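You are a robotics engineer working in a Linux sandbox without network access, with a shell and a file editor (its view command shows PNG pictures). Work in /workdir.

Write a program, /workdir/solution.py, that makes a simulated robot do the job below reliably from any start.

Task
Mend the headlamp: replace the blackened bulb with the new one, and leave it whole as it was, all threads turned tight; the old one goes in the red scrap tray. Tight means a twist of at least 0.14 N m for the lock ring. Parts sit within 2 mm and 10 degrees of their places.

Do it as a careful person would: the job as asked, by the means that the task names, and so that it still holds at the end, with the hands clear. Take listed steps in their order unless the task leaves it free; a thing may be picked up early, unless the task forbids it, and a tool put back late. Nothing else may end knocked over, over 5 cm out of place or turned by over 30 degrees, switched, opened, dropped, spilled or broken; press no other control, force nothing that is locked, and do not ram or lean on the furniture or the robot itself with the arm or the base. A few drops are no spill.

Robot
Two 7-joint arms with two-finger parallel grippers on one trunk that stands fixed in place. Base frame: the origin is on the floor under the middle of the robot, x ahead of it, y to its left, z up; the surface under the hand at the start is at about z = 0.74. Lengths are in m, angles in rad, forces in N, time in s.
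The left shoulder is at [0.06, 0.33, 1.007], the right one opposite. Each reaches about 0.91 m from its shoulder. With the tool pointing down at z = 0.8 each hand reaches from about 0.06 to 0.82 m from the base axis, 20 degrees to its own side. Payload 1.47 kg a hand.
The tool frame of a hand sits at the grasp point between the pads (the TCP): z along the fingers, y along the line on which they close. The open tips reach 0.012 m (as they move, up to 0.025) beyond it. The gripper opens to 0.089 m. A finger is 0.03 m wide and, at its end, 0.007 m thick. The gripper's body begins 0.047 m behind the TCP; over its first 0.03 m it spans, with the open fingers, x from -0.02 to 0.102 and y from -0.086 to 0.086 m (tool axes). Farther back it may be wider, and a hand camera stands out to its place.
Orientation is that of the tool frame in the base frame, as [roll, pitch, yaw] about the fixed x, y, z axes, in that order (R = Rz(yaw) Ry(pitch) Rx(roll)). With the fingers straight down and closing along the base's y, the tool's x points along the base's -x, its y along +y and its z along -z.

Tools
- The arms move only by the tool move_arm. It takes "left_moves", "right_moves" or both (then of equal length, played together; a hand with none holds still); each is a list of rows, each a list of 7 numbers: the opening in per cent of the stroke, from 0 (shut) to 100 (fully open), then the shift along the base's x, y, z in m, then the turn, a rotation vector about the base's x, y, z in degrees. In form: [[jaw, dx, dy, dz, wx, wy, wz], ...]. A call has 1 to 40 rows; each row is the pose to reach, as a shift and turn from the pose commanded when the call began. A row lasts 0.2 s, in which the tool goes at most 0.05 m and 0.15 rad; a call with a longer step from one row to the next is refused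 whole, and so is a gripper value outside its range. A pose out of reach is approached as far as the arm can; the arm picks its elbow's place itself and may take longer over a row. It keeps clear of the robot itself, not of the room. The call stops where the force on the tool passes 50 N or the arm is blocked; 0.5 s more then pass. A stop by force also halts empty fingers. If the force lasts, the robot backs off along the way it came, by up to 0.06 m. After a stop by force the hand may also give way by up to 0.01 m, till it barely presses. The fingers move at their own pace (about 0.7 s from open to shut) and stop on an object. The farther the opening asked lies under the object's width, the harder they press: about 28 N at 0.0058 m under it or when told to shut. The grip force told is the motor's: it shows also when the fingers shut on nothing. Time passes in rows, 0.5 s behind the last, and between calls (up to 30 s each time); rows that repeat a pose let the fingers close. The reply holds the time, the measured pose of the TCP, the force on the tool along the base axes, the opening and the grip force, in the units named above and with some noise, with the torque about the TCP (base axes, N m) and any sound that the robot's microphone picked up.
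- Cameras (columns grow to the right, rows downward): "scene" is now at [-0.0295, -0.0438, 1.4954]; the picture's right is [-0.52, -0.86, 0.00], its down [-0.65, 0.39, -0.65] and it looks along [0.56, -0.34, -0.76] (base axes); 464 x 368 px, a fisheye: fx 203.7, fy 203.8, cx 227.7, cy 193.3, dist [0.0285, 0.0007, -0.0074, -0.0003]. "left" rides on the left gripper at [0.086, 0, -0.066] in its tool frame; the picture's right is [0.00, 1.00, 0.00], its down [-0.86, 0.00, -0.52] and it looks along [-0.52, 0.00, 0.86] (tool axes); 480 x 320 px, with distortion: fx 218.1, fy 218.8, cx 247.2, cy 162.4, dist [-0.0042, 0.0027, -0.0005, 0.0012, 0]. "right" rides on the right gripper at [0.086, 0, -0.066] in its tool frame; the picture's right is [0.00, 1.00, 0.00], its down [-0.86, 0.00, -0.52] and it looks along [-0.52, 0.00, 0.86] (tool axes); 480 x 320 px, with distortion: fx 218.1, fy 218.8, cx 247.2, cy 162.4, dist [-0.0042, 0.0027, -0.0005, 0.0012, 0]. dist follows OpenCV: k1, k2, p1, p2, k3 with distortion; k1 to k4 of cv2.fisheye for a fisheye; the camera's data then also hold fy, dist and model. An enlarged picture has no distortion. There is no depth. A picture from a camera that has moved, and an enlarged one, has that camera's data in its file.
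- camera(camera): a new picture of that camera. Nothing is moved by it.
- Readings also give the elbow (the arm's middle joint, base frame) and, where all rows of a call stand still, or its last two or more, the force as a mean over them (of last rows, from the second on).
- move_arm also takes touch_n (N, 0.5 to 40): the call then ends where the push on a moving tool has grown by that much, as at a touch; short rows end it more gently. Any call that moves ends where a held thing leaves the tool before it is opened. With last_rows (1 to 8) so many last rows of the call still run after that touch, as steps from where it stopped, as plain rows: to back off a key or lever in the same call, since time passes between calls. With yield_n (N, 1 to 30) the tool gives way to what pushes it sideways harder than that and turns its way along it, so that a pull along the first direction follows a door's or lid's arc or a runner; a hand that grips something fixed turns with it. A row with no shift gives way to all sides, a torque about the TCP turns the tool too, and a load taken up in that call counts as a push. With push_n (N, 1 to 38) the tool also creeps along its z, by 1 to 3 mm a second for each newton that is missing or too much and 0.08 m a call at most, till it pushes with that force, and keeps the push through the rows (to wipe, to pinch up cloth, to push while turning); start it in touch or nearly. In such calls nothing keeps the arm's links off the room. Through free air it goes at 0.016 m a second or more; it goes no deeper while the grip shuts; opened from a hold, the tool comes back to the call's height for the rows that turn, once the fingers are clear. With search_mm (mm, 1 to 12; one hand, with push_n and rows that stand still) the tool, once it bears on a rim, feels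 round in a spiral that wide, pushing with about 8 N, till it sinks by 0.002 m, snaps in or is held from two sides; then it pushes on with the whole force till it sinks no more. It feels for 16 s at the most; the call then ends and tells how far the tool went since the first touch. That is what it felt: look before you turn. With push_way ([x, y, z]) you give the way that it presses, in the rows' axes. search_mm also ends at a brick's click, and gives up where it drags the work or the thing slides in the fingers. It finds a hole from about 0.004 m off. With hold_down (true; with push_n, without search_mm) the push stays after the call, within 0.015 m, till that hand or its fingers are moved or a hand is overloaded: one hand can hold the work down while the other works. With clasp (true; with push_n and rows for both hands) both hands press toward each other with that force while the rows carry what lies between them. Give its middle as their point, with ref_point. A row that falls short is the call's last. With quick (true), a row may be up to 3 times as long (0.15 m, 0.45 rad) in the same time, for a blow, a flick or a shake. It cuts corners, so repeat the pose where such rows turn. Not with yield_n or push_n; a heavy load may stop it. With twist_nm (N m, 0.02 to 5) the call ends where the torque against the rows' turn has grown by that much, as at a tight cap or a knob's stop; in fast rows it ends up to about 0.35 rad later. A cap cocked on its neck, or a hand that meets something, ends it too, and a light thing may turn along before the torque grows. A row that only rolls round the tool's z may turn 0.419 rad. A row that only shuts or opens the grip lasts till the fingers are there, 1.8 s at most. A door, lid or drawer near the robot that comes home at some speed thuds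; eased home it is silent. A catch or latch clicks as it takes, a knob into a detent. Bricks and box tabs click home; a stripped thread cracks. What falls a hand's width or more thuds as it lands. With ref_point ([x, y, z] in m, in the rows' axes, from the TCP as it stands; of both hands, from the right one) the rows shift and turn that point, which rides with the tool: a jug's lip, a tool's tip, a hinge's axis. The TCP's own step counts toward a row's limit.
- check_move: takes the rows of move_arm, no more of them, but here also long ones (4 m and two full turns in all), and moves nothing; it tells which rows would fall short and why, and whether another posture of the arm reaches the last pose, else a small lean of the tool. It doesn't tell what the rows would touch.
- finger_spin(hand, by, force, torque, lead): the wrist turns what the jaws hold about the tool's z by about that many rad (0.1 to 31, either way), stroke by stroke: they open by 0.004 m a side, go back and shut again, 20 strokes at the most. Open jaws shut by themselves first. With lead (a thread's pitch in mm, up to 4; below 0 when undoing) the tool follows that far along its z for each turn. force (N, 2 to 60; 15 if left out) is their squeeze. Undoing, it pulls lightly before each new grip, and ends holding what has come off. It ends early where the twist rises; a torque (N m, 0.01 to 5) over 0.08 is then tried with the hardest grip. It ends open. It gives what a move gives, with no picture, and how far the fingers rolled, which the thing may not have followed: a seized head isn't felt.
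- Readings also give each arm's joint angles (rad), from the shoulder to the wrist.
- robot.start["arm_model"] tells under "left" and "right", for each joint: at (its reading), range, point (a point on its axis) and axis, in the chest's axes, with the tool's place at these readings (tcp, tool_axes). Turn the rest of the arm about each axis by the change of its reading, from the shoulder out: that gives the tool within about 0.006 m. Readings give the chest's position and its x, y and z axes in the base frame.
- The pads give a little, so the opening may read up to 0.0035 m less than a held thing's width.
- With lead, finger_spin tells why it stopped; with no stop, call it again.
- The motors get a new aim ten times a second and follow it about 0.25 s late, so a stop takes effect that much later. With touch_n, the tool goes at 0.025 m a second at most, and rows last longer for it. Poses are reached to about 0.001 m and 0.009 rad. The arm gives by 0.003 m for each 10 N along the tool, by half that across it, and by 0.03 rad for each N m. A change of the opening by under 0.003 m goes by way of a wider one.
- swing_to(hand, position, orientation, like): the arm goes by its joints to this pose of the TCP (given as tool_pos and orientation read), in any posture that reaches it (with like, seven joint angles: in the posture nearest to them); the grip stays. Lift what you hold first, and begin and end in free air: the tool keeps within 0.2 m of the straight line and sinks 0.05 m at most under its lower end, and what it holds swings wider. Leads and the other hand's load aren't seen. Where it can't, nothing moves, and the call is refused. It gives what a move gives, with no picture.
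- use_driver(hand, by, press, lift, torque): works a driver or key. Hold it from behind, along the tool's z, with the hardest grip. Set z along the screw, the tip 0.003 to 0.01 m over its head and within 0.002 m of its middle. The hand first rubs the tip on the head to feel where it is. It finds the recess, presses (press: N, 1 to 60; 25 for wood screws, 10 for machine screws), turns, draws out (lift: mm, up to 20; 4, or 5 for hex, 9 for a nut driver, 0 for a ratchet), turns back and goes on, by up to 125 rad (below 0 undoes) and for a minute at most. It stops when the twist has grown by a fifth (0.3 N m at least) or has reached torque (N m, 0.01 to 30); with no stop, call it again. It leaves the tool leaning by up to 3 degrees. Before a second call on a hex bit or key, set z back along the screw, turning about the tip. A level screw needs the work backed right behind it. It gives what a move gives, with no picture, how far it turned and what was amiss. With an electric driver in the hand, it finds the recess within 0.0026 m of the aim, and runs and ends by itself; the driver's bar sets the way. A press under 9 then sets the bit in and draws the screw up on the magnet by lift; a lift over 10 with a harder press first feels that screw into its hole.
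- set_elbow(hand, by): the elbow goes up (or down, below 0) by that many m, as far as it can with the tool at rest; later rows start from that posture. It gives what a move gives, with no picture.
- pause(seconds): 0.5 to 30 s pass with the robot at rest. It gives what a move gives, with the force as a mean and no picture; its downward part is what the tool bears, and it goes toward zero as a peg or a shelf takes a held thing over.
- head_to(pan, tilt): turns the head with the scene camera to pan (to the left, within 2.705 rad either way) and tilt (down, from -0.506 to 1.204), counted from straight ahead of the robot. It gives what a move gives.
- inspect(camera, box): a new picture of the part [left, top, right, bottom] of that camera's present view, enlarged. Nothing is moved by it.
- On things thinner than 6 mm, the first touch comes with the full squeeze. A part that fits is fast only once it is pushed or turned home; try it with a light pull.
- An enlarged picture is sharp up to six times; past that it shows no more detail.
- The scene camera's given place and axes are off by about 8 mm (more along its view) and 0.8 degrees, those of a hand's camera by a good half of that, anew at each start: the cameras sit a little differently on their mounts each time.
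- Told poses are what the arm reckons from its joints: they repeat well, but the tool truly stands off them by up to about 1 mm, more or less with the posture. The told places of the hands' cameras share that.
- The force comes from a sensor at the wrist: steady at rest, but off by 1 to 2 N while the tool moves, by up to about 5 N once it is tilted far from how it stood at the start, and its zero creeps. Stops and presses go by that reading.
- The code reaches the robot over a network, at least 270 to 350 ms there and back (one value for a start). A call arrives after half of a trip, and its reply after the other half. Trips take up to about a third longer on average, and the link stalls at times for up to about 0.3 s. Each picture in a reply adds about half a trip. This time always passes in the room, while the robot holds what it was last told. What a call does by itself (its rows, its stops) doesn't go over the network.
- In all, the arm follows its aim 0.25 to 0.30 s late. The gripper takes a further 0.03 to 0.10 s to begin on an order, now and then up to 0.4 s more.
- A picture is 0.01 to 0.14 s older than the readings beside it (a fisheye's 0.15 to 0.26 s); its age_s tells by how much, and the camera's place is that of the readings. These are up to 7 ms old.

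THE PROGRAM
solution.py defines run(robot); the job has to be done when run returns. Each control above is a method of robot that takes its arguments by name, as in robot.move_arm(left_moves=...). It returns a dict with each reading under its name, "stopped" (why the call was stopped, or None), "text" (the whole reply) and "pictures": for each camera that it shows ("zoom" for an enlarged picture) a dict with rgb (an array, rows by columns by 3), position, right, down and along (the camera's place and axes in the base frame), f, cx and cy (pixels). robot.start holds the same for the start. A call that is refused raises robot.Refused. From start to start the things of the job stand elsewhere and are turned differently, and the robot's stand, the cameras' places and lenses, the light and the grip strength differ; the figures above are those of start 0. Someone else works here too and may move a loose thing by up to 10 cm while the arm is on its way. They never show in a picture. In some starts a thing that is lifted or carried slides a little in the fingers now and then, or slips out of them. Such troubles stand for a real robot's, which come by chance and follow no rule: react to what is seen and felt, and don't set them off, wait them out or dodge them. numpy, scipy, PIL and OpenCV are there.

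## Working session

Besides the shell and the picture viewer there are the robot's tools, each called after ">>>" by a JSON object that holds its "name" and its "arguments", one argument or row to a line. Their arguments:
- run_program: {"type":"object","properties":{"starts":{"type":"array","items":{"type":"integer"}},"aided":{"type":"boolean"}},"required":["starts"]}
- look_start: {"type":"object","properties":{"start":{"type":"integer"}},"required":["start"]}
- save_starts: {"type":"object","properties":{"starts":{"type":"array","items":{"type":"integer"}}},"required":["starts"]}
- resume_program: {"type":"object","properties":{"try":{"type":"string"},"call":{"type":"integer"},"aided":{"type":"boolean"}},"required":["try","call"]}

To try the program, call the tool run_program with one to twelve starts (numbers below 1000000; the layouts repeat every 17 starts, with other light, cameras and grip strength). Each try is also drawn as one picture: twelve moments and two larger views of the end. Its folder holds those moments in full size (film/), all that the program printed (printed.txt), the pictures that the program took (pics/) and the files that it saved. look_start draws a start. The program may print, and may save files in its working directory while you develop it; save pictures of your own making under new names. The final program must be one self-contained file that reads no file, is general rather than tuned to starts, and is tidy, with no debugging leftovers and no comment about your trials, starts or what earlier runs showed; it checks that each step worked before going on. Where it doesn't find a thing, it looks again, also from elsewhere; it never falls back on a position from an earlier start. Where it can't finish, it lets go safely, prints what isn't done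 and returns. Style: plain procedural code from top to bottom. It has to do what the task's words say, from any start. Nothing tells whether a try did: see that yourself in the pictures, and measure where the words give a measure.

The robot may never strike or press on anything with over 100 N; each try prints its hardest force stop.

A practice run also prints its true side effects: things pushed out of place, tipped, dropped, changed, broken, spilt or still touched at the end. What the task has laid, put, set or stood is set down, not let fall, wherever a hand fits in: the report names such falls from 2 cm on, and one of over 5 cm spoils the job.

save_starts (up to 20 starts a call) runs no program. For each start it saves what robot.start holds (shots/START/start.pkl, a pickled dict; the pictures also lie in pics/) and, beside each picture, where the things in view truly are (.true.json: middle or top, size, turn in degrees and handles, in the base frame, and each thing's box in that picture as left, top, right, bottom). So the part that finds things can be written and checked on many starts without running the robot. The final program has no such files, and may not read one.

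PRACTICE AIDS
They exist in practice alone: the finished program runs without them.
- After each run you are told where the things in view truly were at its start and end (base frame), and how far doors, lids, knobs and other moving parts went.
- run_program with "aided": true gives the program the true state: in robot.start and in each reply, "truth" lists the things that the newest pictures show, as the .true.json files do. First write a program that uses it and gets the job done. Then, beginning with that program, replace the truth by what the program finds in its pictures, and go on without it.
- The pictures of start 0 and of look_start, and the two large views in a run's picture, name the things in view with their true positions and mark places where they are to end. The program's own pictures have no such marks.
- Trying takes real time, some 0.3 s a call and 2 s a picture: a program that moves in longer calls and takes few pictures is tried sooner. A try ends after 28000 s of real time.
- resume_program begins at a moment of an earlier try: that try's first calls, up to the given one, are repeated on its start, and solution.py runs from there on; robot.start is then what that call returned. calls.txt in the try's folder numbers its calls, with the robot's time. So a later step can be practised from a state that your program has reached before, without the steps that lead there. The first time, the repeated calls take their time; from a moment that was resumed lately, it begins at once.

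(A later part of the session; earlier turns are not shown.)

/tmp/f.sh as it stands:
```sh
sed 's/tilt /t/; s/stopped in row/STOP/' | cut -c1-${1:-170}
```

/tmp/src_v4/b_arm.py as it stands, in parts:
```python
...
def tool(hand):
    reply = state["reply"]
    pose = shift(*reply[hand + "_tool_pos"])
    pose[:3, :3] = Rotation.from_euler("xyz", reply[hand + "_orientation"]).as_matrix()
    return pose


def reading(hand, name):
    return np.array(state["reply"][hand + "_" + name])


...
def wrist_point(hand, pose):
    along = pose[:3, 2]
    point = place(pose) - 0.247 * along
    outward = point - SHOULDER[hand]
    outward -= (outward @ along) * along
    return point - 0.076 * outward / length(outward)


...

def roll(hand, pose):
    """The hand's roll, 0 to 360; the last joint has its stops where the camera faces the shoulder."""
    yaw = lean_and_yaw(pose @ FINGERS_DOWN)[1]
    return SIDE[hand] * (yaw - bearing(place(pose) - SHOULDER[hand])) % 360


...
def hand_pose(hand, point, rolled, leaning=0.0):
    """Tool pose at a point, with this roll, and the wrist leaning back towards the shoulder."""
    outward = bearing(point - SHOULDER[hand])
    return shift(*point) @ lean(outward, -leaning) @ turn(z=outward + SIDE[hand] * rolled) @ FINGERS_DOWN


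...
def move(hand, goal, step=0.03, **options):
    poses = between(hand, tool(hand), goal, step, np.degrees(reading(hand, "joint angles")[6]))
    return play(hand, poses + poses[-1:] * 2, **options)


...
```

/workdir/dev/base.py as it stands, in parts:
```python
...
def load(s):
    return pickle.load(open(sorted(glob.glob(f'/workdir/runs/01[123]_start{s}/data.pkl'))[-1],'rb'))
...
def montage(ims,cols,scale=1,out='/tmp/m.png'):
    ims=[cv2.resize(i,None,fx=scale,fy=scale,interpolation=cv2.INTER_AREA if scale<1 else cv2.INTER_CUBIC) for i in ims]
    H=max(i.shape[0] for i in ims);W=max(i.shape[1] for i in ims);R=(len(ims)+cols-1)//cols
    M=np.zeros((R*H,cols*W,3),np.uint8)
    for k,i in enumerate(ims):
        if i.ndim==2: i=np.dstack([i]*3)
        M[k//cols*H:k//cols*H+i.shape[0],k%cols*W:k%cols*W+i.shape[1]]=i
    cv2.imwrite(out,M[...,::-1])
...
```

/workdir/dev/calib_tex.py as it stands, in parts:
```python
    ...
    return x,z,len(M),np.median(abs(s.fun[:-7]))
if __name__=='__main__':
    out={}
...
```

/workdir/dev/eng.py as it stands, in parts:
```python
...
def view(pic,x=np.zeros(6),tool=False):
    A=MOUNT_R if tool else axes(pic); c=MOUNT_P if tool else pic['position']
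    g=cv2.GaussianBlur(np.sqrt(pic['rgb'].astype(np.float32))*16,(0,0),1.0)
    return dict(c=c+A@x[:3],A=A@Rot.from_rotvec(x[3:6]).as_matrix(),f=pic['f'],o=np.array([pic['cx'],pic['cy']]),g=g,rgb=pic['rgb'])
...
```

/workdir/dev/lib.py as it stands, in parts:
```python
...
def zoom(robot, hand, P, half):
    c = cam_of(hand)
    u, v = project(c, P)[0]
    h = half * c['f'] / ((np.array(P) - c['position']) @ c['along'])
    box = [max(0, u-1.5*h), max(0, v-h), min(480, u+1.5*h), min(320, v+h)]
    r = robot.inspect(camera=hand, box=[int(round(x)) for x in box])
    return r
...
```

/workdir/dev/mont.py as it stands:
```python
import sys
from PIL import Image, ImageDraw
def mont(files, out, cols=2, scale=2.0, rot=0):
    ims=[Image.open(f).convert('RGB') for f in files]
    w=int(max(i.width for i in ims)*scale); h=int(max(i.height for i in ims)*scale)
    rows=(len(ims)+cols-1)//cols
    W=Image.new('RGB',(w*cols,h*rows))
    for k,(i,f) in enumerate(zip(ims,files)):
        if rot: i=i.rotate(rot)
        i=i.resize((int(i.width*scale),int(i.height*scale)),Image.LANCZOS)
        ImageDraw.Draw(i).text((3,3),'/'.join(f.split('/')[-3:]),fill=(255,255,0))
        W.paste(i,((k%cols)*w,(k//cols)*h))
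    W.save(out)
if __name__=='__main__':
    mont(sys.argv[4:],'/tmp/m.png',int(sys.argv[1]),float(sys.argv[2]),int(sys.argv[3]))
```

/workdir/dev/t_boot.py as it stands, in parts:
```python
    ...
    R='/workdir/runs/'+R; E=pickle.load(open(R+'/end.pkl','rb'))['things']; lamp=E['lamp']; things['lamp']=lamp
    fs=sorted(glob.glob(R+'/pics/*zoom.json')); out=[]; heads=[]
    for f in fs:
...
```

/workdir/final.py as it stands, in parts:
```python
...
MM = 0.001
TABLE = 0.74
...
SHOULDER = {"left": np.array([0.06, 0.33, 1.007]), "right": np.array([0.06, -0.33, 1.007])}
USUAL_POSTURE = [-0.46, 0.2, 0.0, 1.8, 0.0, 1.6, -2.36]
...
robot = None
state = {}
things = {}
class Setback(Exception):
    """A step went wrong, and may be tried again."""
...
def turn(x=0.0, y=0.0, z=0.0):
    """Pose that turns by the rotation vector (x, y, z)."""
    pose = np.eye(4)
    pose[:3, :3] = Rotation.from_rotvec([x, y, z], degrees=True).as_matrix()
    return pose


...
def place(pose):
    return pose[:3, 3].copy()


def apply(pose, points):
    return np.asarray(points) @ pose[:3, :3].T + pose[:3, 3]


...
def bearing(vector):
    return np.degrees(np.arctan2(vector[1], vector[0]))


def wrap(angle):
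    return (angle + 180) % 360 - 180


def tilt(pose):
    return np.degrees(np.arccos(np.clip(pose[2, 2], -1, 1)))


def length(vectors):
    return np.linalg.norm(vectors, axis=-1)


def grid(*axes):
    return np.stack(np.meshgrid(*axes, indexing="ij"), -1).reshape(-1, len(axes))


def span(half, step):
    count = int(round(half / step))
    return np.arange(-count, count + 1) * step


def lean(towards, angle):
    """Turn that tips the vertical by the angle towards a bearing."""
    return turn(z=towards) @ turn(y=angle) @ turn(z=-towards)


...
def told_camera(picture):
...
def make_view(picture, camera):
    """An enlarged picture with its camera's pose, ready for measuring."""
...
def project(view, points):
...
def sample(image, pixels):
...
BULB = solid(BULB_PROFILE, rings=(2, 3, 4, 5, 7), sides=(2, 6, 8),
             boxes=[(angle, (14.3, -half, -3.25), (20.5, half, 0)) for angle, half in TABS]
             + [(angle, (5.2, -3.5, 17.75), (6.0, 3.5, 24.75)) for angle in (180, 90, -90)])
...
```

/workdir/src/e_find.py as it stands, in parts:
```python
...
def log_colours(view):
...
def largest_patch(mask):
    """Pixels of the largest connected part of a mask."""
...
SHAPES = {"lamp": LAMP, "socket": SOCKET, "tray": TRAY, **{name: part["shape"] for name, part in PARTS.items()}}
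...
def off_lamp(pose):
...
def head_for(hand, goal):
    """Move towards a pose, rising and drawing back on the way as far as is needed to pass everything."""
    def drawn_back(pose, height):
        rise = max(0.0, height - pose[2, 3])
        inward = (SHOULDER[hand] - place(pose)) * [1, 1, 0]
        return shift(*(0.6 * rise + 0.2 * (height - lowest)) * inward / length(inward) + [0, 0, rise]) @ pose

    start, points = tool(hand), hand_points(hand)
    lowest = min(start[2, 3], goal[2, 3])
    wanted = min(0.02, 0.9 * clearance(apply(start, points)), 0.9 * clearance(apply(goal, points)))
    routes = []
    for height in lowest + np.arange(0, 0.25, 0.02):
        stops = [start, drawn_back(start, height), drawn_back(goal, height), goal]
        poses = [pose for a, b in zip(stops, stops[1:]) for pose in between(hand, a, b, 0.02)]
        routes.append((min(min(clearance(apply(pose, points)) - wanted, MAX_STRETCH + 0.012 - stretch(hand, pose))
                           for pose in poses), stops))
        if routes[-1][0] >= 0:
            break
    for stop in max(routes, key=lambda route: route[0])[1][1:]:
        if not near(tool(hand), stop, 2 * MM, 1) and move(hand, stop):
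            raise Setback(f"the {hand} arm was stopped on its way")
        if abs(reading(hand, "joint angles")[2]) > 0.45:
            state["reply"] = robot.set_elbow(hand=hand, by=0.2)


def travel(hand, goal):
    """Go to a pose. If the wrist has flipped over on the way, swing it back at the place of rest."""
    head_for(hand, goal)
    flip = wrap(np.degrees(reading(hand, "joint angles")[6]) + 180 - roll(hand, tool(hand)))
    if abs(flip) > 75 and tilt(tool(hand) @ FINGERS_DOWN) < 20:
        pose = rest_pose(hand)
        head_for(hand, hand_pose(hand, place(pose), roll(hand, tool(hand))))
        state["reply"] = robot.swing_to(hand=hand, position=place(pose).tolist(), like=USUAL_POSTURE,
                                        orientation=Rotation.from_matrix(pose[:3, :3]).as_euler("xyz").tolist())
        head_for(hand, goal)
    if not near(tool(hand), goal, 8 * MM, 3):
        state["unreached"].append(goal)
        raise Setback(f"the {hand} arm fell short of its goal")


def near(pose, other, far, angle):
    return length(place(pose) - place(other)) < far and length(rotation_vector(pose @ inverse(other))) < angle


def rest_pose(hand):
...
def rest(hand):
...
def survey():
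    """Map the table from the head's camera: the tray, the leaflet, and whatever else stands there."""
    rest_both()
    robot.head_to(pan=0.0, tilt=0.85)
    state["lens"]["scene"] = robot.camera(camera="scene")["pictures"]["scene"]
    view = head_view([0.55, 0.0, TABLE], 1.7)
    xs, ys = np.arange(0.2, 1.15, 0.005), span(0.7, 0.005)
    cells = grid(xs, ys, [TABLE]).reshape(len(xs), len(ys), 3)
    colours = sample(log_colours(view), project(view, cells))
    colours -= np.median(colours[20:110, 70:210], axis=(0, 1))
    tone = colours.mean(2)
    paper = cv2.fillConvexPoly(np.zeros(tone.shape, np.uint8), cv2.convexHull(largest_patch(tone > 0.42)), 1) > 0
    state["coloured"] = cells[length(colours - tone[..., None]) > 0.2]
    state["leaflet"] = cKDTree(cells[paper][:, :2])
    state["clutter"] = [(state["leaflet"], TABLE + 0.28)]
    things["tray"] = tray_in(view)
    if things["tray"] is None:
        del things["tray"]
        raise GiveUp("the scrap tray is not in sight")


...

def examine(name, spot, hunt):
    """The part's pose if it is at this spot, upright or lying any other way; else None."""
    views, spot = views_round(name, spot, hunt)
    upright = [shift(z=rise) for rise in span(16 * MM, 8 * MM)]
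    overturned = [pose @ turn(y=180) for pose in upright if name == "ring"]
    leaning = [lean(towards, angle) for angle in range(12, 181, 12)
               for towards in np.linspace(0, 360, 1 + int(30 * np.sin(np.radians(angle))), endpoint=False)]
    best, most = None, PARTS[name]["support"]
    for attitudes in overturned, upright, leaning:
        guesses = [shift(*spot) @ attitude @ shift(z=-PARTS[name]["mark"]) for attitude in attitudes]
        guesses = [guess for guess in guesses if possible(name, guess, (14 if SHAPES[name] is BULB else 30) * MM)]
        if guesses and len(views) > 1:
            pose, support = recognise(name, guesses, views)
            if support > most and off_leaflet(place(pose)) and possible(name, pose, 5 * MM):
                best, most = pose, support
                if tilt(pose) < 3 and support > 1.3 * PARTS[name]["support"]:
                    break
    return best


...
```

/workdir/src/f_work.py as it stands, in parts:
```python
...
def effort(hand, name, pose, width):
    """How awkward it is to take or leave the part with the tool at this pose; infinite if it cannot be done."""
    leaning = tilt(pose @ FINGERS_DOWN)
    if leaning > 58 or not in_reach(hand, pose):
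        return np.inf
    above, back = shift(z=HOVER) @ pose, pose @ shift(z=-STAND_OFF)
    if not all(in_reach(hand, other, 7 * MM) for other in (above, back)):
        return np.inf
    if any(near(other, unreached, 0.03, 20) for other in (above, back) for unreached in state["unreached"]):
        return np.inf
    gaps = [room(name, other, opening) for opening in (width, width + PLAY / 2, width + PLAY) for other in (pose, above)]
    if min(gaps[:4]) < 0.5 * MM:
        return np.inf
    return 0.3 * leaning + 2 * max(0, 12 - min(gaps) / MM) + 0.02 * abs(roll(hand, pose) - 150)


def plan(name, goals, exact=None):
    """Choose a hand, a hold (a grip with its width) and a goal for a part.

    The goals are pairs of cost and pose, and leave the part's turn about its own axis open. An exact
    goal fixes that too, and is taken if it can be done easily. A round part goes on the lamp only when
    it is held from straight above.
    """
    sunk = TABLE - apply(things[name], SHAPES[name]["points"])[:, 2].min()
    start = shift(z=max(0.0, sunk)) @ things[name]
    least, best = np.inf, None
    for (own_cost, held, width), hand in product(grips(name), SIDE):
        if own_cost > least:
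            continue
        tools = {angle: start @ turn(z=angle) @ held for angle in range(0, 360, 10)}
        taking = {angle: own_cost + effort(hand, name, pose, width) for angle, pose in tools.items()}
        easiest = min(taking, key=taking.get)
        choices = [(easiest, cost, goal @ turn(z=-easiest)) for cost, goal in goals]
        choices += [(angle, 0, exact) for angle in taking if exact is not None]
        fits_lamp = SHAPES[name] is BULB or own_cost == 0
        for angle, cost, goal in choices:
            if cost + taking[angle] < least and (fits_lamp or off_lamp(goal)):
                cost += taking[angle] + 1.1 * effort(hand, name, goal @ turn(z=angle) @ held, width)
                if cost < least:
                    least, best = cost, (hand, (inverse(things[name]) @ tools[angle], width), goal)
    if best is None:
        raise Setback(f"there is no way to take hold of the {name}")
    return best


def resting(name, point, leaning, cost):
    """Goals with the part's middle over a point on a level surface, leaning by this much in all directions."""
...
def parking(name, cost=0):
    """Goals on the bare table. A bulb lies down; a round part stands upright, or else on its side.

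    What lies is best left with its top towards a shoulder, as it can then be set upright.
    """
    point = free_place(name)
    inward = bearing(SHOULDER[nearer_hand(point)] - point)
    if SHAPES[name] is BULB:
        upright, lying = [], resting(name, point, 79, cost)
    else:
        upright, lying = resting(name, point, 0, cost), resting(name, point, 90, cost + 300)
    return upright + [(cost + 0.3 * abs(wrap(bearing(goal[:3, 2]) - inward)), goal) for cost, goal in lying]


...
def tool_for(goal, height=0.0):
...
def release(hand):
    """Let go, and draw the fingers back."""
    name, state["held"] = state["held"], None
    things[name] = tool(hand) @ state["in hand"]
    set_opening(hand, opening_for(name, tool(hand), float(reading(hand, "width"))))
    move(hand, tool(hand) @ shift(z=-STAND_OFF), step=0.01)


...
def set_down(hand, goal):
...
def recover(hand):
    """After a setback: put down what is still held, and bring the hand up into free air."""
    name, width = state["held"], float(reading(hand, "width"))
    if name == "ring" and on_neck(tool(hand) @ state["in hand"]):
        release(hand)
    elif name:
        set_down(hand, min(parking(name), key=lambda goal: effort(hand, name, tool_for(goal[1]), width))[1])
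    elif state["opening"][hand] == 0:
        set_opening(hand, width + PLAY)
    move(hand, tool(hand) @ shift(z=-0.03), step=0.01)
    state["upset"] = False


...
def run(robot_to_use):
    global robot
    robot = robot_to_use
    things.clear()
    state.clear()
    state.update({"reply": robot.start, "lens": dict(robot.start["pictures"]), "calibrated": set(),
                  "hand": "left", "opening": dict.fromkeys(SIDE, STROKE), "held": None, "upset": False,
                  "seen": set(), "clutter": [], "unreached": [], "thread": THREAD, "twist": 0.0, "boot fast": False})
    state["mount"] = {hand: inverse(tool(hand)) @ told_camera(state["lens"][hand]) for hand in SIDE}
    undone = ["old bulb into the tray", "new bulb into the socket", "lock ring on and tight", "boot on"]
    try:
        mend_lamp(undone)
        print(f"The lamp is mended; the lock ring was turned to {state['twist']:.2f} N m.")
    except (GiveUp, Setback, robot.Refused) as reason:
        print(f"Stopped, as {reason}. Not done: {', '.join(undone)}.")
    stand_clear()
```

View /tmp/m.png

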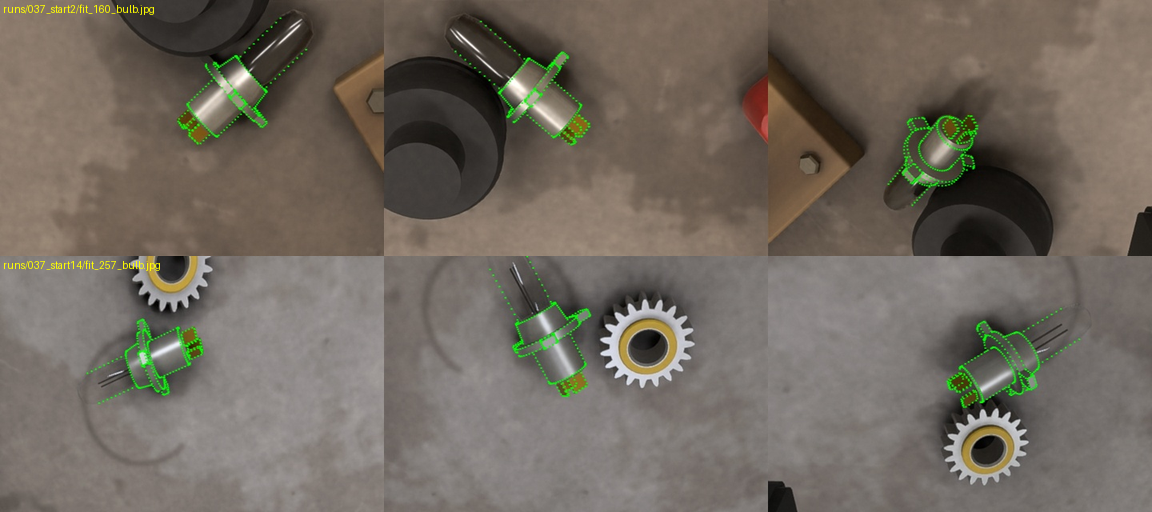

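```bash
cd /workdir && cat > /tmp/leaf.py <<'E'
import sys; sys.path.insert(0,'/workdir/dev')
from base import *
import re
res={}
for R in sorted(glob.glob('/workdir/runs/03[1-8]_*')):
    try: E=pickle.load(open(R+'/end.pkl','rb'))
    except Exception: continue
    st=E['state']; lf=st.get('leaflet') or st['clutter'][0][0]
    lay=int(R.split('start')[1])%17
    for l in open(R+'/log.txt'):
        m=re.search(r'c(\d+) LOCATE (\w+) \d+ [23] \[\s*([-\d.]+)\s+([-\d.]+)\s+([-\d.]+)\s*\] tilt ([\d.]+).* sup ([-\d.]+)',l)
        if m and m.group(2)!='body' and float(m.group(7))>0.35:
            d=lf.query([float(m.group(3))/1000,float(m.group(4))/1000])[0]
            if d<0.11: res[(R[-11:],m.group(2),m.group(3),m.group(4),m.group(5))]=(lay,round(d,3),m.group(6),m.group(7))
for k,v in sorted(res.items(),key=lambda kv:-kv[1][1])[:45]: print(k,v)
E
python3 /tmp/leaf.py
```

```text
('036_start11', 'bulb', '664.3', '-109.', '759.') (11, 0.107, '79.1', '0.56')
('038_start22', 'bulb', '706.4', '114.1', '760.6') (5, 0.106, '70.8', '0.52')
('031_start35', 'bulb', '674.8', '78.8', '785.8') (1, 0.105, '0.2', '0.60')
('031_start39', 'boot', '659.9', '-48.5', '833.8') (5, 0.105, '0.1', '0.68')
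('031_start39', 'bulb', '659.8', '-48.7', '854.2') (5, 0.105, '0.2', '0.62')
('031_start39', 'bulb', '659.7', '-48.8', '854.') (5, 0.105, '0.1', '0.57')
('031_start39', 'ring', '660.3', '-48.8', '858.') (5, 0.105, '1.4', '0.72')
('031_start39', 'boot', '659.8', '-48.8', '833.8') (5, 0.105, '0.0', '0.68')
('031_start60', 'bulb', '790.6', '288.8', '750.7') (9, 0.105, '79.2', '0.39')
('035_start53', 'bulb', '666.8', '65.7', '786.') (2, 0.103, '0.1', '0.65')
('035_start77', 'ring', '659.4', '50.', '841.4') (9, 0.102, '177.8', '0.46')
('036_start11', 'bulb', '659.5', '149.9', '851.5') (11, 0.102, '0.1', '0.61')
('037_start11', 'boot', '659.6', '150.1', '831.4') (11, 0.102, '0.1', '0.66')
('037_start11', 'bulb', '659.4', '149.8', '851.6') (11, 0.102, '0.2', '0.57')
('035_start77', 'boot', '660.', '50.1', '832.3') (9, 0.101, '0.1', '0.67')
('035_start77', 'bulb', '659.9', '50.', '853.') (9, 0.101, '0.3', '0.58')
('035_start77', 'bulb', '660.5', '50.3', '856.8') (9, 0.101, '0.2', '0.52')
('035_start77', 'bulb', '660.', '49.9', '853.') (9, 0.101, '0.2', '0.54')
('035_start77', 'ring', '659.9', '49.9', '857.5') (9, 0.101, '1.4', '0.69')
('035_start77', 'boot', '659.7', '49.9', '832.4') (9, 0.101, '0.3', '0.66')
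('036_start11', 'boot', '659.6', '149.8', '831.4') (11, 0.101, '0.0', '0.66')
('/036_start3', 'bulb', '704.2', '181.4', '786.') (3, 0.101, '0.2', '0.62')
('/036_start5', 'boot', '659.2', '-49.', '831.') (5, 0.101, '0.1', '0.69')
('/036_start5', 'bulb', '659.3', '-49.1', '851.2') (5, 0.101, '0.2', '0.64')
('/036_start5', 'bulb', '659.2', '-49.1', '851.8') (5, 0.101, '0.4', '0.60')
('037_start11', 'bulb', '659.6', '149.9', '851.4') (11, 0.101, '0.1', '0.59')
('037_start11', 'ring', '659.7', '149.9', '839.') (11, 0.101, '177.5', '0.48')
('037_start11', 'ring', '659.7', '149.9', '855.3') (11, 0.101, '0.1', '0.71')
('037_start11', 'boot', '659.7', '149.8', '831.8') (11, 0.101, '0.0', '0.65')
('/037_start3', 'bulb', '704.3', '181.4', '786.2') (3, 0.101, '0.2', '0.62')
('/037_start5', 'boot', '659.2', '-49.', '831.2') (5, 0.101, '0.1', '0.70')
('/037_start5', 'bulb', '659.3', '-49.', '851.3') (5, 0.101, '0.2', '0.65')
('038_start21', 'ring', '808.1', '36.4', '835.') (4, 0.101, '94.5', '0.39')
('038_start22', 'bulb', '703.7', '80.9', '786.7') (5, 0.101, '0.2', '0.64')
('/038_start5', 'boot', '659.3', '-49.1', '831.1') (5, 0.101, '0.1', '0.69')
('/038_start5', 'bulb', '659.4', '-49.1', '851.5') (5, 0.101, '0.2', '0.65')
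('/038_start5', 'bulb', '659.4', '-49.2', '851.4') (5, 0.101, '0.2', '0.62')
('/038_start5', 'ring', '658.9', '-49.1', '839.') (5, 0.101, '177.8', '0.45')
('/038_start5', 'ring', '659.1', '-48.9', '855.3') (5, 0.101, '0.7', '0.69')
('/038_start5', 'boot', '659.2', '-48.7', '831.5') (5, 0.101, '0.1', '0.68')
('038_start21', 'ring', '854.8', '31.9', '787.9') (4, 0.099, '67.9', '0.39')
('038_start21', 'ring', '864.5', '30.8', '838.2') (4, 0.099, '6.4', '0.37')
('038_start21', 'ring', '814.5', '39.7', '818.8') (4, 0.097, '5.3', '0.36')
('035_start54', 'bulb', '704.', '180.4', '786.6') (3, 0.096, '0.3', '0.62')
('038_start21', 'ring', '811.1', '41.1', '794.8') (4, 0.096, '170.6', '0.36')
```

```bash
cd /workdir && grep "LOCATE ring" runs/038_start21/log.txt | awk '{s=$0; sub(/.*sup /,"",s); split(s,a," "); if (a[1]>0.355) print}' | /tmp/f.sh 130 | tail -22; grep "  plan" runs/038_start21/log.txt | tail -4 | /tmp/f.sh; cat runs/038_start21/printed.txt
```

```text
 266.9 c123 LOCATE ring 5 3 [660.3  99.7 837.1] t177.7@6 yaw 11.3 sup 0.43  3.6s
 266.9 c123 LOCATE ring 5 3 [660.3  98.7 846.3] t1.5@-114 yaw 0.0 sup 0.36  2.5s
 308.2 c139 LOCATE ring 5 2 [811.1  41.1 794.8] t170.6@93 yaw -173.7 sup 0.36  5.8s
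 308.2 c139 LOCATE ring 5 2 [814.5  39.7 818.8] t5.3@-158 yaw -0.1 sup 0.36  5.4s
 308.2 c139 LOCATE ring 293 2 [810.7  13.2 815.2] t80.7@111 yaw 2.7 sup 0.47  43.7s
 964.2 c332 LOCATE ring 293 3 [826.7   2.7 777.3] t97.7@81 yaw -3.6 sup 0.51  58.3s
1080.0 c356 LOCATE ring 293 3 [854.8  31.9 787.9] t67.9@141 yaw 1.4 sup 0.39  21.0s
1167.1 c374 LOCATE ring 293 2 [808.1  36.4 835. ] t94.5@168 yaw 0.5 sup 0.39  12.9s
1251.2 c395 LOCATE ring 5 2 [849.9  36.9 823.4] t7.3@-151 yaw -0.1 sup 0.39  1.6s
1251.2 c395 LOCATE ring 293 2 [849.9  36.5 824.4] t17.8@170 yaw 0.4 sup 0.41  12.1s
1290.4 c404 LOCATE ring 5 2 [857.2  49.9 802.1] t8.3@153 yaw 0.0 sup 0.37  1.7s
1322.1 c410 LOCATE ring 1 1 [858.7  50.1 802.1] t8.3@153 yaw -179.1 sup 0.38 moved [ 1.5  0.1 -0. ] [-0. -0. -0.] 0.2s
1367.5 c426 LOCATE ring 5 2 [872.2  49.8 817.8] t177.8@78 yaw 156.0 sup 0.40  1.9s
1367.5 c426 LOCATE ring 5 2 [864.5  30.8 838.2] t6.4@163 yaw 0.1 sup 0.37  1.8s
1367.5 c426 LOCATE ring 293 2 [867.   37.3 823.8] t20.9@172 yaw -1.8 sup 0.39  12.7s
1394.9 c430 LOCATE ring 1 1 [872.3  45.  817.9] t177.8@73 yaw 170.2 sup 0.42 moved [ 0.1 -4.8  0. ] [-0.1 -0.2 -0. ] 0.2s
1420.5 c443 LOCATE ring 5 2 [874.8  51.9 816.8] t174.1@73 yaw 145.9 sup 0.36  1.9s
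1467.8 c457 LOCATE ring 5 2 [873.9  50.6 817.4] t179.0@-154 yaw 51.4 sup 0.38  1.9s
1496.9 c461 LOCATE ring 1 1 [871.1  54.7 817.4] t178.9@-153 yaw 173.7 sup 0.38 moved [-2.8  4.1  0. ] [-0.1  0.   0. ] 0.3s
1544.9 c478 LOCATE ring 5 2 [873.5  50.2 817.4] t178.9@27 yaw 53.8 sup 0.37  2.2s
1544.9 c478 LOCATE ring 5 2 [874.9  47.1 802.1] t3.5@-177 yaw -0.0 sup 0.39  2.0s
1572.8 c482 LOCATE ring 1 1 [877.8  46.7 802.1] t3.5@-177 yaw 173.7 sup 0.45 moved [ 2.9 -0.4 -0. ] [ 0. -0.  0.] 0.3s
1467.8 c457   plan left tool [863.3  48.6 844.8] t54.0@-169 yaw -168.7 slant 125 w 55 goal [532.4 260.  766.1] tilt 90.0@180 yaw 130.0 1.1s
1467.8 c457   plan left tool [863.3  48.6 844.8] t54.0@-169 yaw -168.7 slant 125 w 55 goal [532.4 260.  766.1] tilt 90.0@180 yaw 130.0 1.1s
1544.9 c478   plan left tool [863.2  46.3 814.6] t48.5@-176 yaw -176.3 slant 45 w 55 goal [540.  260.  755.2] tilt 0.0@0 yaw 130.0 0.8s
1544.9 c478   plan left tool [863.2  46.3 814.6] t48.5@-176 yaw -176.3 slant 45 w 55 goal [540.  260.  755.2] tilt 0.0@0 yaw 130.0 0.8s
test drop ('ring', 1)
Setback: the ring has slipped out of the fingers
test drop ('new bulb', 1)
Setback: the new bulb has slipped out of the fingers
Setback: the ring is no longer where it was
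Setback: the ring is no longer where it was
Setback: the ring is no longer where it was
Setback: the ring is no longer where it was
Setback: the ring is no longer where it was
Setback: the fingers did not close on the ring
Setback: the fingers did not close on the ring
Setback: the ring is no longer where it was
Setback: the fingers did not close on the ring
Setback: the fingers did not close on the ring
Stopped, as too many setbacks with the ring. Not done: lock ring on and tight, boot on.
```

```bash
cd /workdir/runs/038_start21 && python3 ../../dev/mont.py 1 0.7 0 fit_139_ring.jpg fit_332_ring.jpg fit_478_ring.jpg fit_482_ring.jpg; ls ../035_start55/pics | head -5
```

```text
000_left.json
000_left.png
000_right.json
000_right.png
000_scene.json
```

View /tmp/m.png

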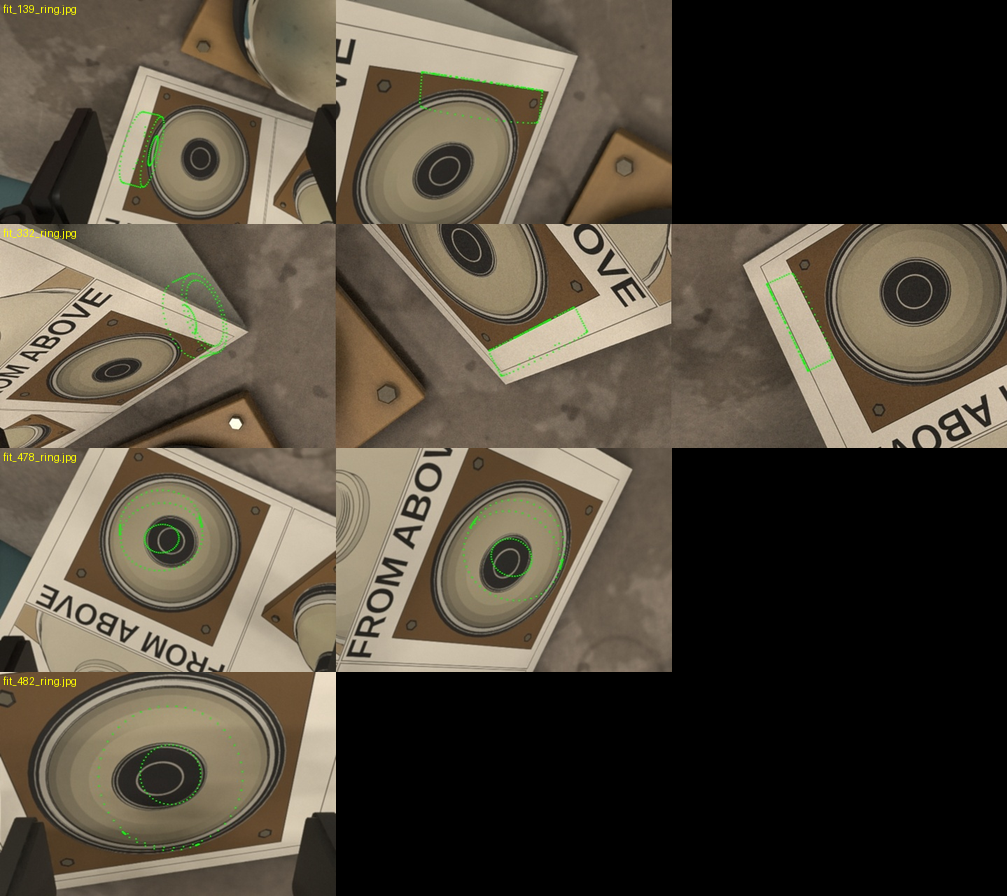

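```bash
cd /workdir && ls runs/038_start21/pics | head -20; cat runs/038_start21/pics/$(ls runs/038_start21/pics | grep zoom | grep json | head -1) | head -c 600
```

```text
000_left.json
000_left.png
000_right.json
000_right.png
000_scene.json
000_scene.png
009_scene.json
009_scene.png
010_zoom.json
010_zoom.png
011_zoom.json
011_zoom.png
012_zoom.json
012_zoom.png
013_zoom.json
013_zoom.png
014_zoom.json
014_zoom.png
015_zoom.json
015_zoom.png
{"position": [-0.0168, -0.0001, 1.4961], "right": [-0.0012, -1.0, 0.0], "down": [-0.7507, 0.0009, -0.6606], "along": [0.6606, -0.0008, -0.7507], "f": 254.4, "cx": 232.3, "cy": 198.5, "age_s": 0.184}
```

```bash
cd /workdir && cat > /tmp/leaf2.py <<'E'
import sys,json; sys.path.insert(0,'/workdir/dev')
from base import *
def survey_view(R):
    f=sorted(glob.glob(R+'/pics/*zoom.json'))[0]; p=json.load(open(f)); p['rgb']=cv2.imread(f[:-4]+'png')[...,::-1].copy()
    return make_view(p,told_camera(p))
if __name__=='__main__':
    ims=[]
    for R in sorted(glob.glob('/workdir/runs/%s_*'%sys.argv[1])):
        E=pickle.load(open(R+'/end.pkl','rb')); v=survey_view(R); im=v['rgb'].copy()
        for k,(t,h) in enumerate(E['state']['clutter'][:2]):
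            for u in project(v,np.c_[t.data,np.full(len(t.data),TABLE)])[::3]:
                x,y=u.round().astype(int)
                if 0<=x<im.shape[1] and 0<=y<im.shape[0]: im[y,x]=[(0,255,0),(255,0,255)][k]
        cv2.putText(im,R.split('_')[-1],(5,im.shape[0]-8),0,0.6,(255,255,0),1); ims.append(im)
    montage(ims,4,0.85)
E
python3 /tmp/leaf2.py 038
```

```text
(no output)
```

View /tmp/m.png

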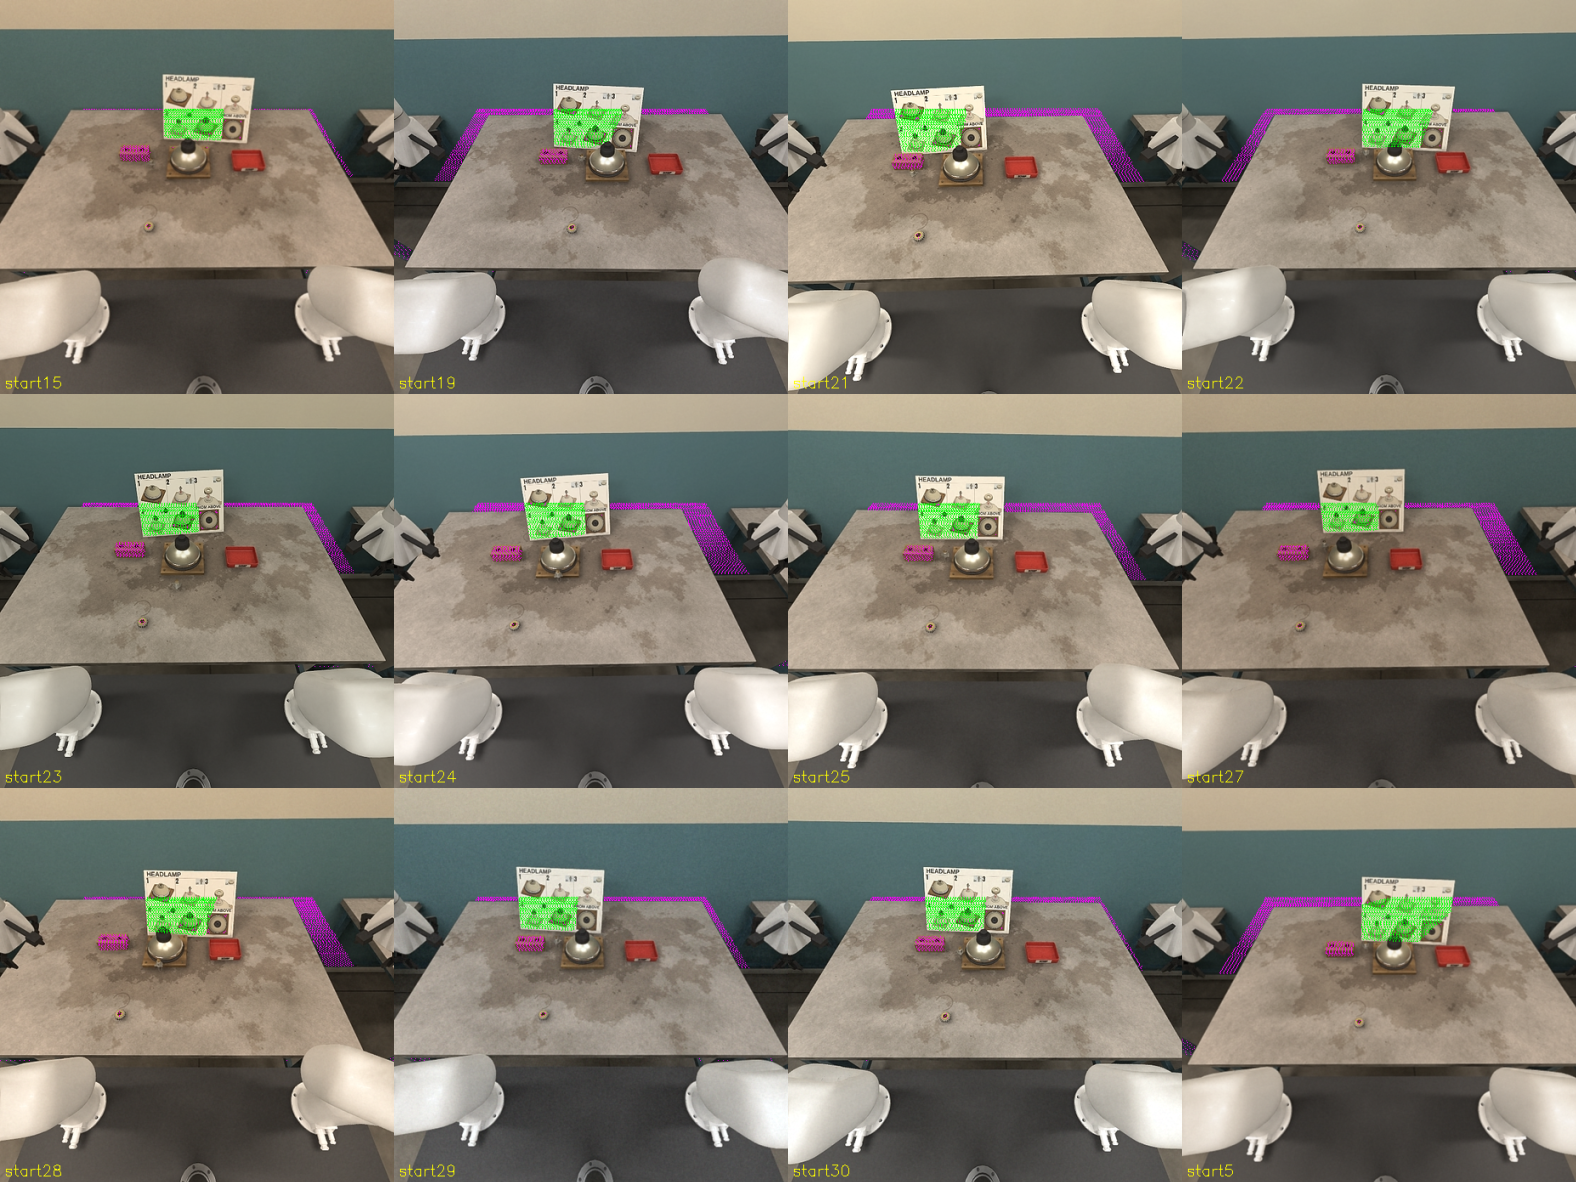

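```bash
cd /workdir && cp -r src /tmp/src_v5 && python3 - <<'E'
import re
def sub(f,a,b):
    s=open(f).read(); assert s.count(a)==1,(f,a,s.count(a)); open(f,'w').write(s.replace(a,b))
E_='src/e_find.py'; F='src/f_work.py'; B='src/b_arm.py'
sub(E_,'''    xs, ys = np.arange(0.2, 1.15, 0.005), span(0.7, 0.005)
''','''    xs, ys = np.arange(0.2, 1.45, 0.005), span(0.7, 0.005)
''')
sub(E_,'''    paper = cv2.fillConvexPoly(np.zeros(tone.shape, np.uint8), cv2.convexHull(largest_patch(tone > 0.42)), 1) > 0
    state["coloured"] = cells[length(colours - tone[..., None]) > 0.2]
    state["leaflet"] = cKDTree(cells[paper][:, :2])
''','''    columns, rows = largest_patch(tone > 0.42).T
    corners = cv2.boxPoints(cv2.minAreaRect(project(view, cells[rows, columns]).astype(np.float32)))
    paper = cv2.fillConvexPoly(np.zeros(view["rgb"].shape[:2], np.uint8), corners.round().astype(np.int32), 1)
    state["coloured"] = cells[length(colours - tone[..., None]) > 0.2]
    state["leaflet"] = cKDTree(cells[sample(paper, project(view, cells)) > 0][:, :2])
''')
# travel
sub(E_,'''    for stop in max(routes, key=lambda route: route[0])[1][1:]:
        if not near(tool(hand), stop, 2 * MM, 1) and move(hand, stop):
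            raise Setback(f"the {hand} arm was stopped on its way")
        if abs(reading(hand, "joint angles")[2]) > 0.45:
            state["reply"] = robot.set_elbow(hand=hand, by=0.2)
''','''    was_flipped = flipped(hand)
    for stop in max(routes, key=lambda route: route[0])[1][1:]:
        if near(tool(hand), stop, 2 * MM, 1) or flipped(hand) and not was_flipped:
            continue
        if move(hand, stop):
            raise Setback(f"the {hand} arm was stopped on its way")
        if abs(reading(hand, "joint angles")[2]) > 0.45:
            robot.set_elbow(hand=hand, by=0.2)
            state["reply"] = robot.pause(seconds=0.5)
''')
s=open(E_).read(); a=s.index('def travel('); b=s.index('def near(')
s=s[:a]+'''def travel(hand, goal):
    """Go to a pose. If the wrist flips over on the way, swing it back at the place of rest."""
    for _ in range(3):
        if flipped(hand):
            pose = rest_pose(hand)
            head_for(hand, hand_pose(hand, place(pose), roll(hand, tool(hand))))
            robot.swing_to(hand=hand, position=place(pose).tolist(), like=USUAL_POSTURE,
                           orientation=Rotation.from_matrix(pose[:3, :3]).as_euler("xyz").tolist())
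            state["reply"] = robot.pause(seconds=0.5)
        head_for(hand, goal)
        if near(tool(hand), goal, 8 * MM, 3) and not flipped(hand):
            return
    state["unreached"].append(goal)
    raise Setback(f"the {hand} arm fell short of its goal")


'''+s[b:]
open(E_,'w').write(s)
sub(B,'''def roll(hand, pose):''','''def overbent(hand, pose):
    """How far the hand is bent up past the line of the forearm, with the elbow high; the wrist may flip there."""
    reach = wrist_point(hand, pose) - SHOULDER[hand]
    at_wrist = np.arccos(min(1.0, (reach @ reach + 0.351 ** 2 - 0.298 ** 2) / (2 * 0.351 * length(reach))))
    forearm = lean(bearing(reach), np.degrees(np.arccos(reach[2] / length(reach)) + at_wrist) + 12.6)
    return max(0.0, np.degrees(np.arcsin(-pose[:3, 2] @ forearm[:3, 0])))


def flipped(hand):
    joints = np.degrees(reading(hand, "joint angles"))
    return abs(joints[4]) > 90 and joints[5] < 0


def roll(hand, pose):''')
sub(F,'''    return 0.3 * leaning + 2 * max(0, 12 - min(gaps) / MM) + 0.02 * abs(roll(hand, pose) - 150)
''','''    return (0.3 * leaning + 2 * max(0, 12 - min(gaps) / MM) + 0.02 * abs(roll(hand, pose) - 150)
            + 2 * max(0, overbent(hand, above) - 8))
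''')
# parking and recover
sub(F,'''    if SHAPES[name] is BULB:
        upright, lying = [], resting(name, point, 79, cost)
    else:
        upright, lying = resting(name, point, 0, cost), resting(name, point, 90, cost + 300)
    return upright + [(cost + 0.3 * abs(wrap(bearing(goal[:3, 2]) - inward)), goal) for cost, goal in lying]
''','''    ways = {79: 0, 50: 300, 0: 600} if SHAPES[name] is BULB else {0: 0, 90: 300}
    return [(cost + 0.3 * (leaning > 0) * abs(wrap(bearing(goal[:3, 2]) - inward)), goal)
            for leaning, extra in ways.items() for cost, goal in resting(name, point, leaning, cost + extra)]
''')
sub(F,'''        set_down(hand, min(parking(name), key=lambda goal: effort(hand, name, tool_for(goal[1]), width))[1])
''','''        square = turn(z=90 - bearing(state["in hand"][1]))
        choices = [(cost + effort(hand, name, tool_for(goal @ square), width), -tilt(tool_for(goal @ square)), goal)
                   for cost, goal in parking(name)]
        set_down(hand, min(choices, key=lambda choice: choice[:2])[2] @ square)
''')
# twins
sub(E_,'''def examine(name, spot, hunt):''','''def bulb_name(pose, views):
    """Which bulb this is, by how much darker its glass is than the pictures are on the whole."""
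    glass = apply(pose, grid([-4, 4], [-4, 4], range(-36, -19, 2)) * MM)
    tones = [log_colours(view).max(2) for view in views]
    darkness = [np.median(tone) - np.median(sample(tone, project(view, glass))) for view, tone in zip(views, tones)]
    return "old bulb" if np.median(darkness) > 0.52 else "new bulb"


def examine(name, spot, hunt):''')
sub(E_,'''                    break
    return best
''','''                    break
    if best is not None and SHAPES[name] is BULB and state["bulb has fallen"] and off_lamp(best):
        found = bulb_name(best, views) if tilt(best) > 40 else "new bulb"
        if found != name:
            things[found] = best
            return None
    return best
''')
sub(B,'''            things[name] = tool(hand) @ state["in hand"]
''','''            things[name] = tool(hand) @ state["in hand"]
            state["fallen"].add(name)
''')
sub(E_,'state["bulb has fallen"]','state["fallen"] & {"old bulb", "new bulb"}')
sub(F,'''"seen": set(), "clutter": []''','''"seen": set(), "fallen": set(), "clutter": []''')
E
cat > /tmp/leaf3.py <<'E'
import sys; sys.path.insert(0,'/tmp'); sys.path.insert(0,'/workdir/dev')
import base; from base import *
from leaf2 import survey_view
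class Rb:
    def head_to(s,**a): pass
    def camera(s,**a): return {'pictures':{'scene':None}}
base.robot=Rb(); base.rest_both=lambda:None
ims=[]
for R in sorted(glob.glob('/workdir/runs/03[1-8]_*')):
    v=survey_view(R); base.head_view=lambda *a:v; state['lens']={}
    survey(); t=state['leaflet']; d=t.data; front=d[d[:,0]<0.9]
    print(R[-11:],int(R.split('start')[1])%17,'x %.3f y %.2f..%.2f n %d'%(d[:,0].min(),front[:,1].min(),front[:,1].max(),len(d)),'tray %.3f'%t.query(things['tray'][:2,3])[0])
    if '038' in R:
        im=v['rgb'].copy()
        for u in project(v,np.c_[t.data,np.full(len(t.data),TABLE)])[::3]:
            x,y=u.round().astype(int); im[y,x]=(0,255,0)
        ims.append(im[50:200,80:340])
montage(ims,4,1.4)
E
python3 /tmp/leaf3.py | sort -k2,2n | awk '{printf "%s %s %s %s %s %s | ",$2,$4,$6,$8,$10,""; if(NR%4==0)print ""}'
```

```text
0 0.800 -0.26..0.19 12976 0.235  | 1 0.770 -0.35..0.13 14237 0.148  | 2 0.760 -0.27..0.21 13219 0.145  | 3 0.810 -0.20..0.27 13592 0.158  | 
5 0.745 -0.35..0.14 13416 0.102  | 9 0.770 -0.28..0.21 14193 0.114  | 13 0.840 -0.15..0.33 13512 0.214  | 14 0.765 -0.41..0.08 14237 0.114  | 
15 0.785 -0.29..0.20 13710 0.145  | 16 0.795 -0.14..0.35 14589 0.135  | Traceback (most recent call last):
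  File "/tmp/leaf3.py", line 11, in <module>
    survey(); t=state['leaflet']; d=t.data; front=d[d[:,0]<0.9]
    ~~~~~~^^
  File "all", line 746, in survey
base.GiveUp: the scrap tray is not in sight
```

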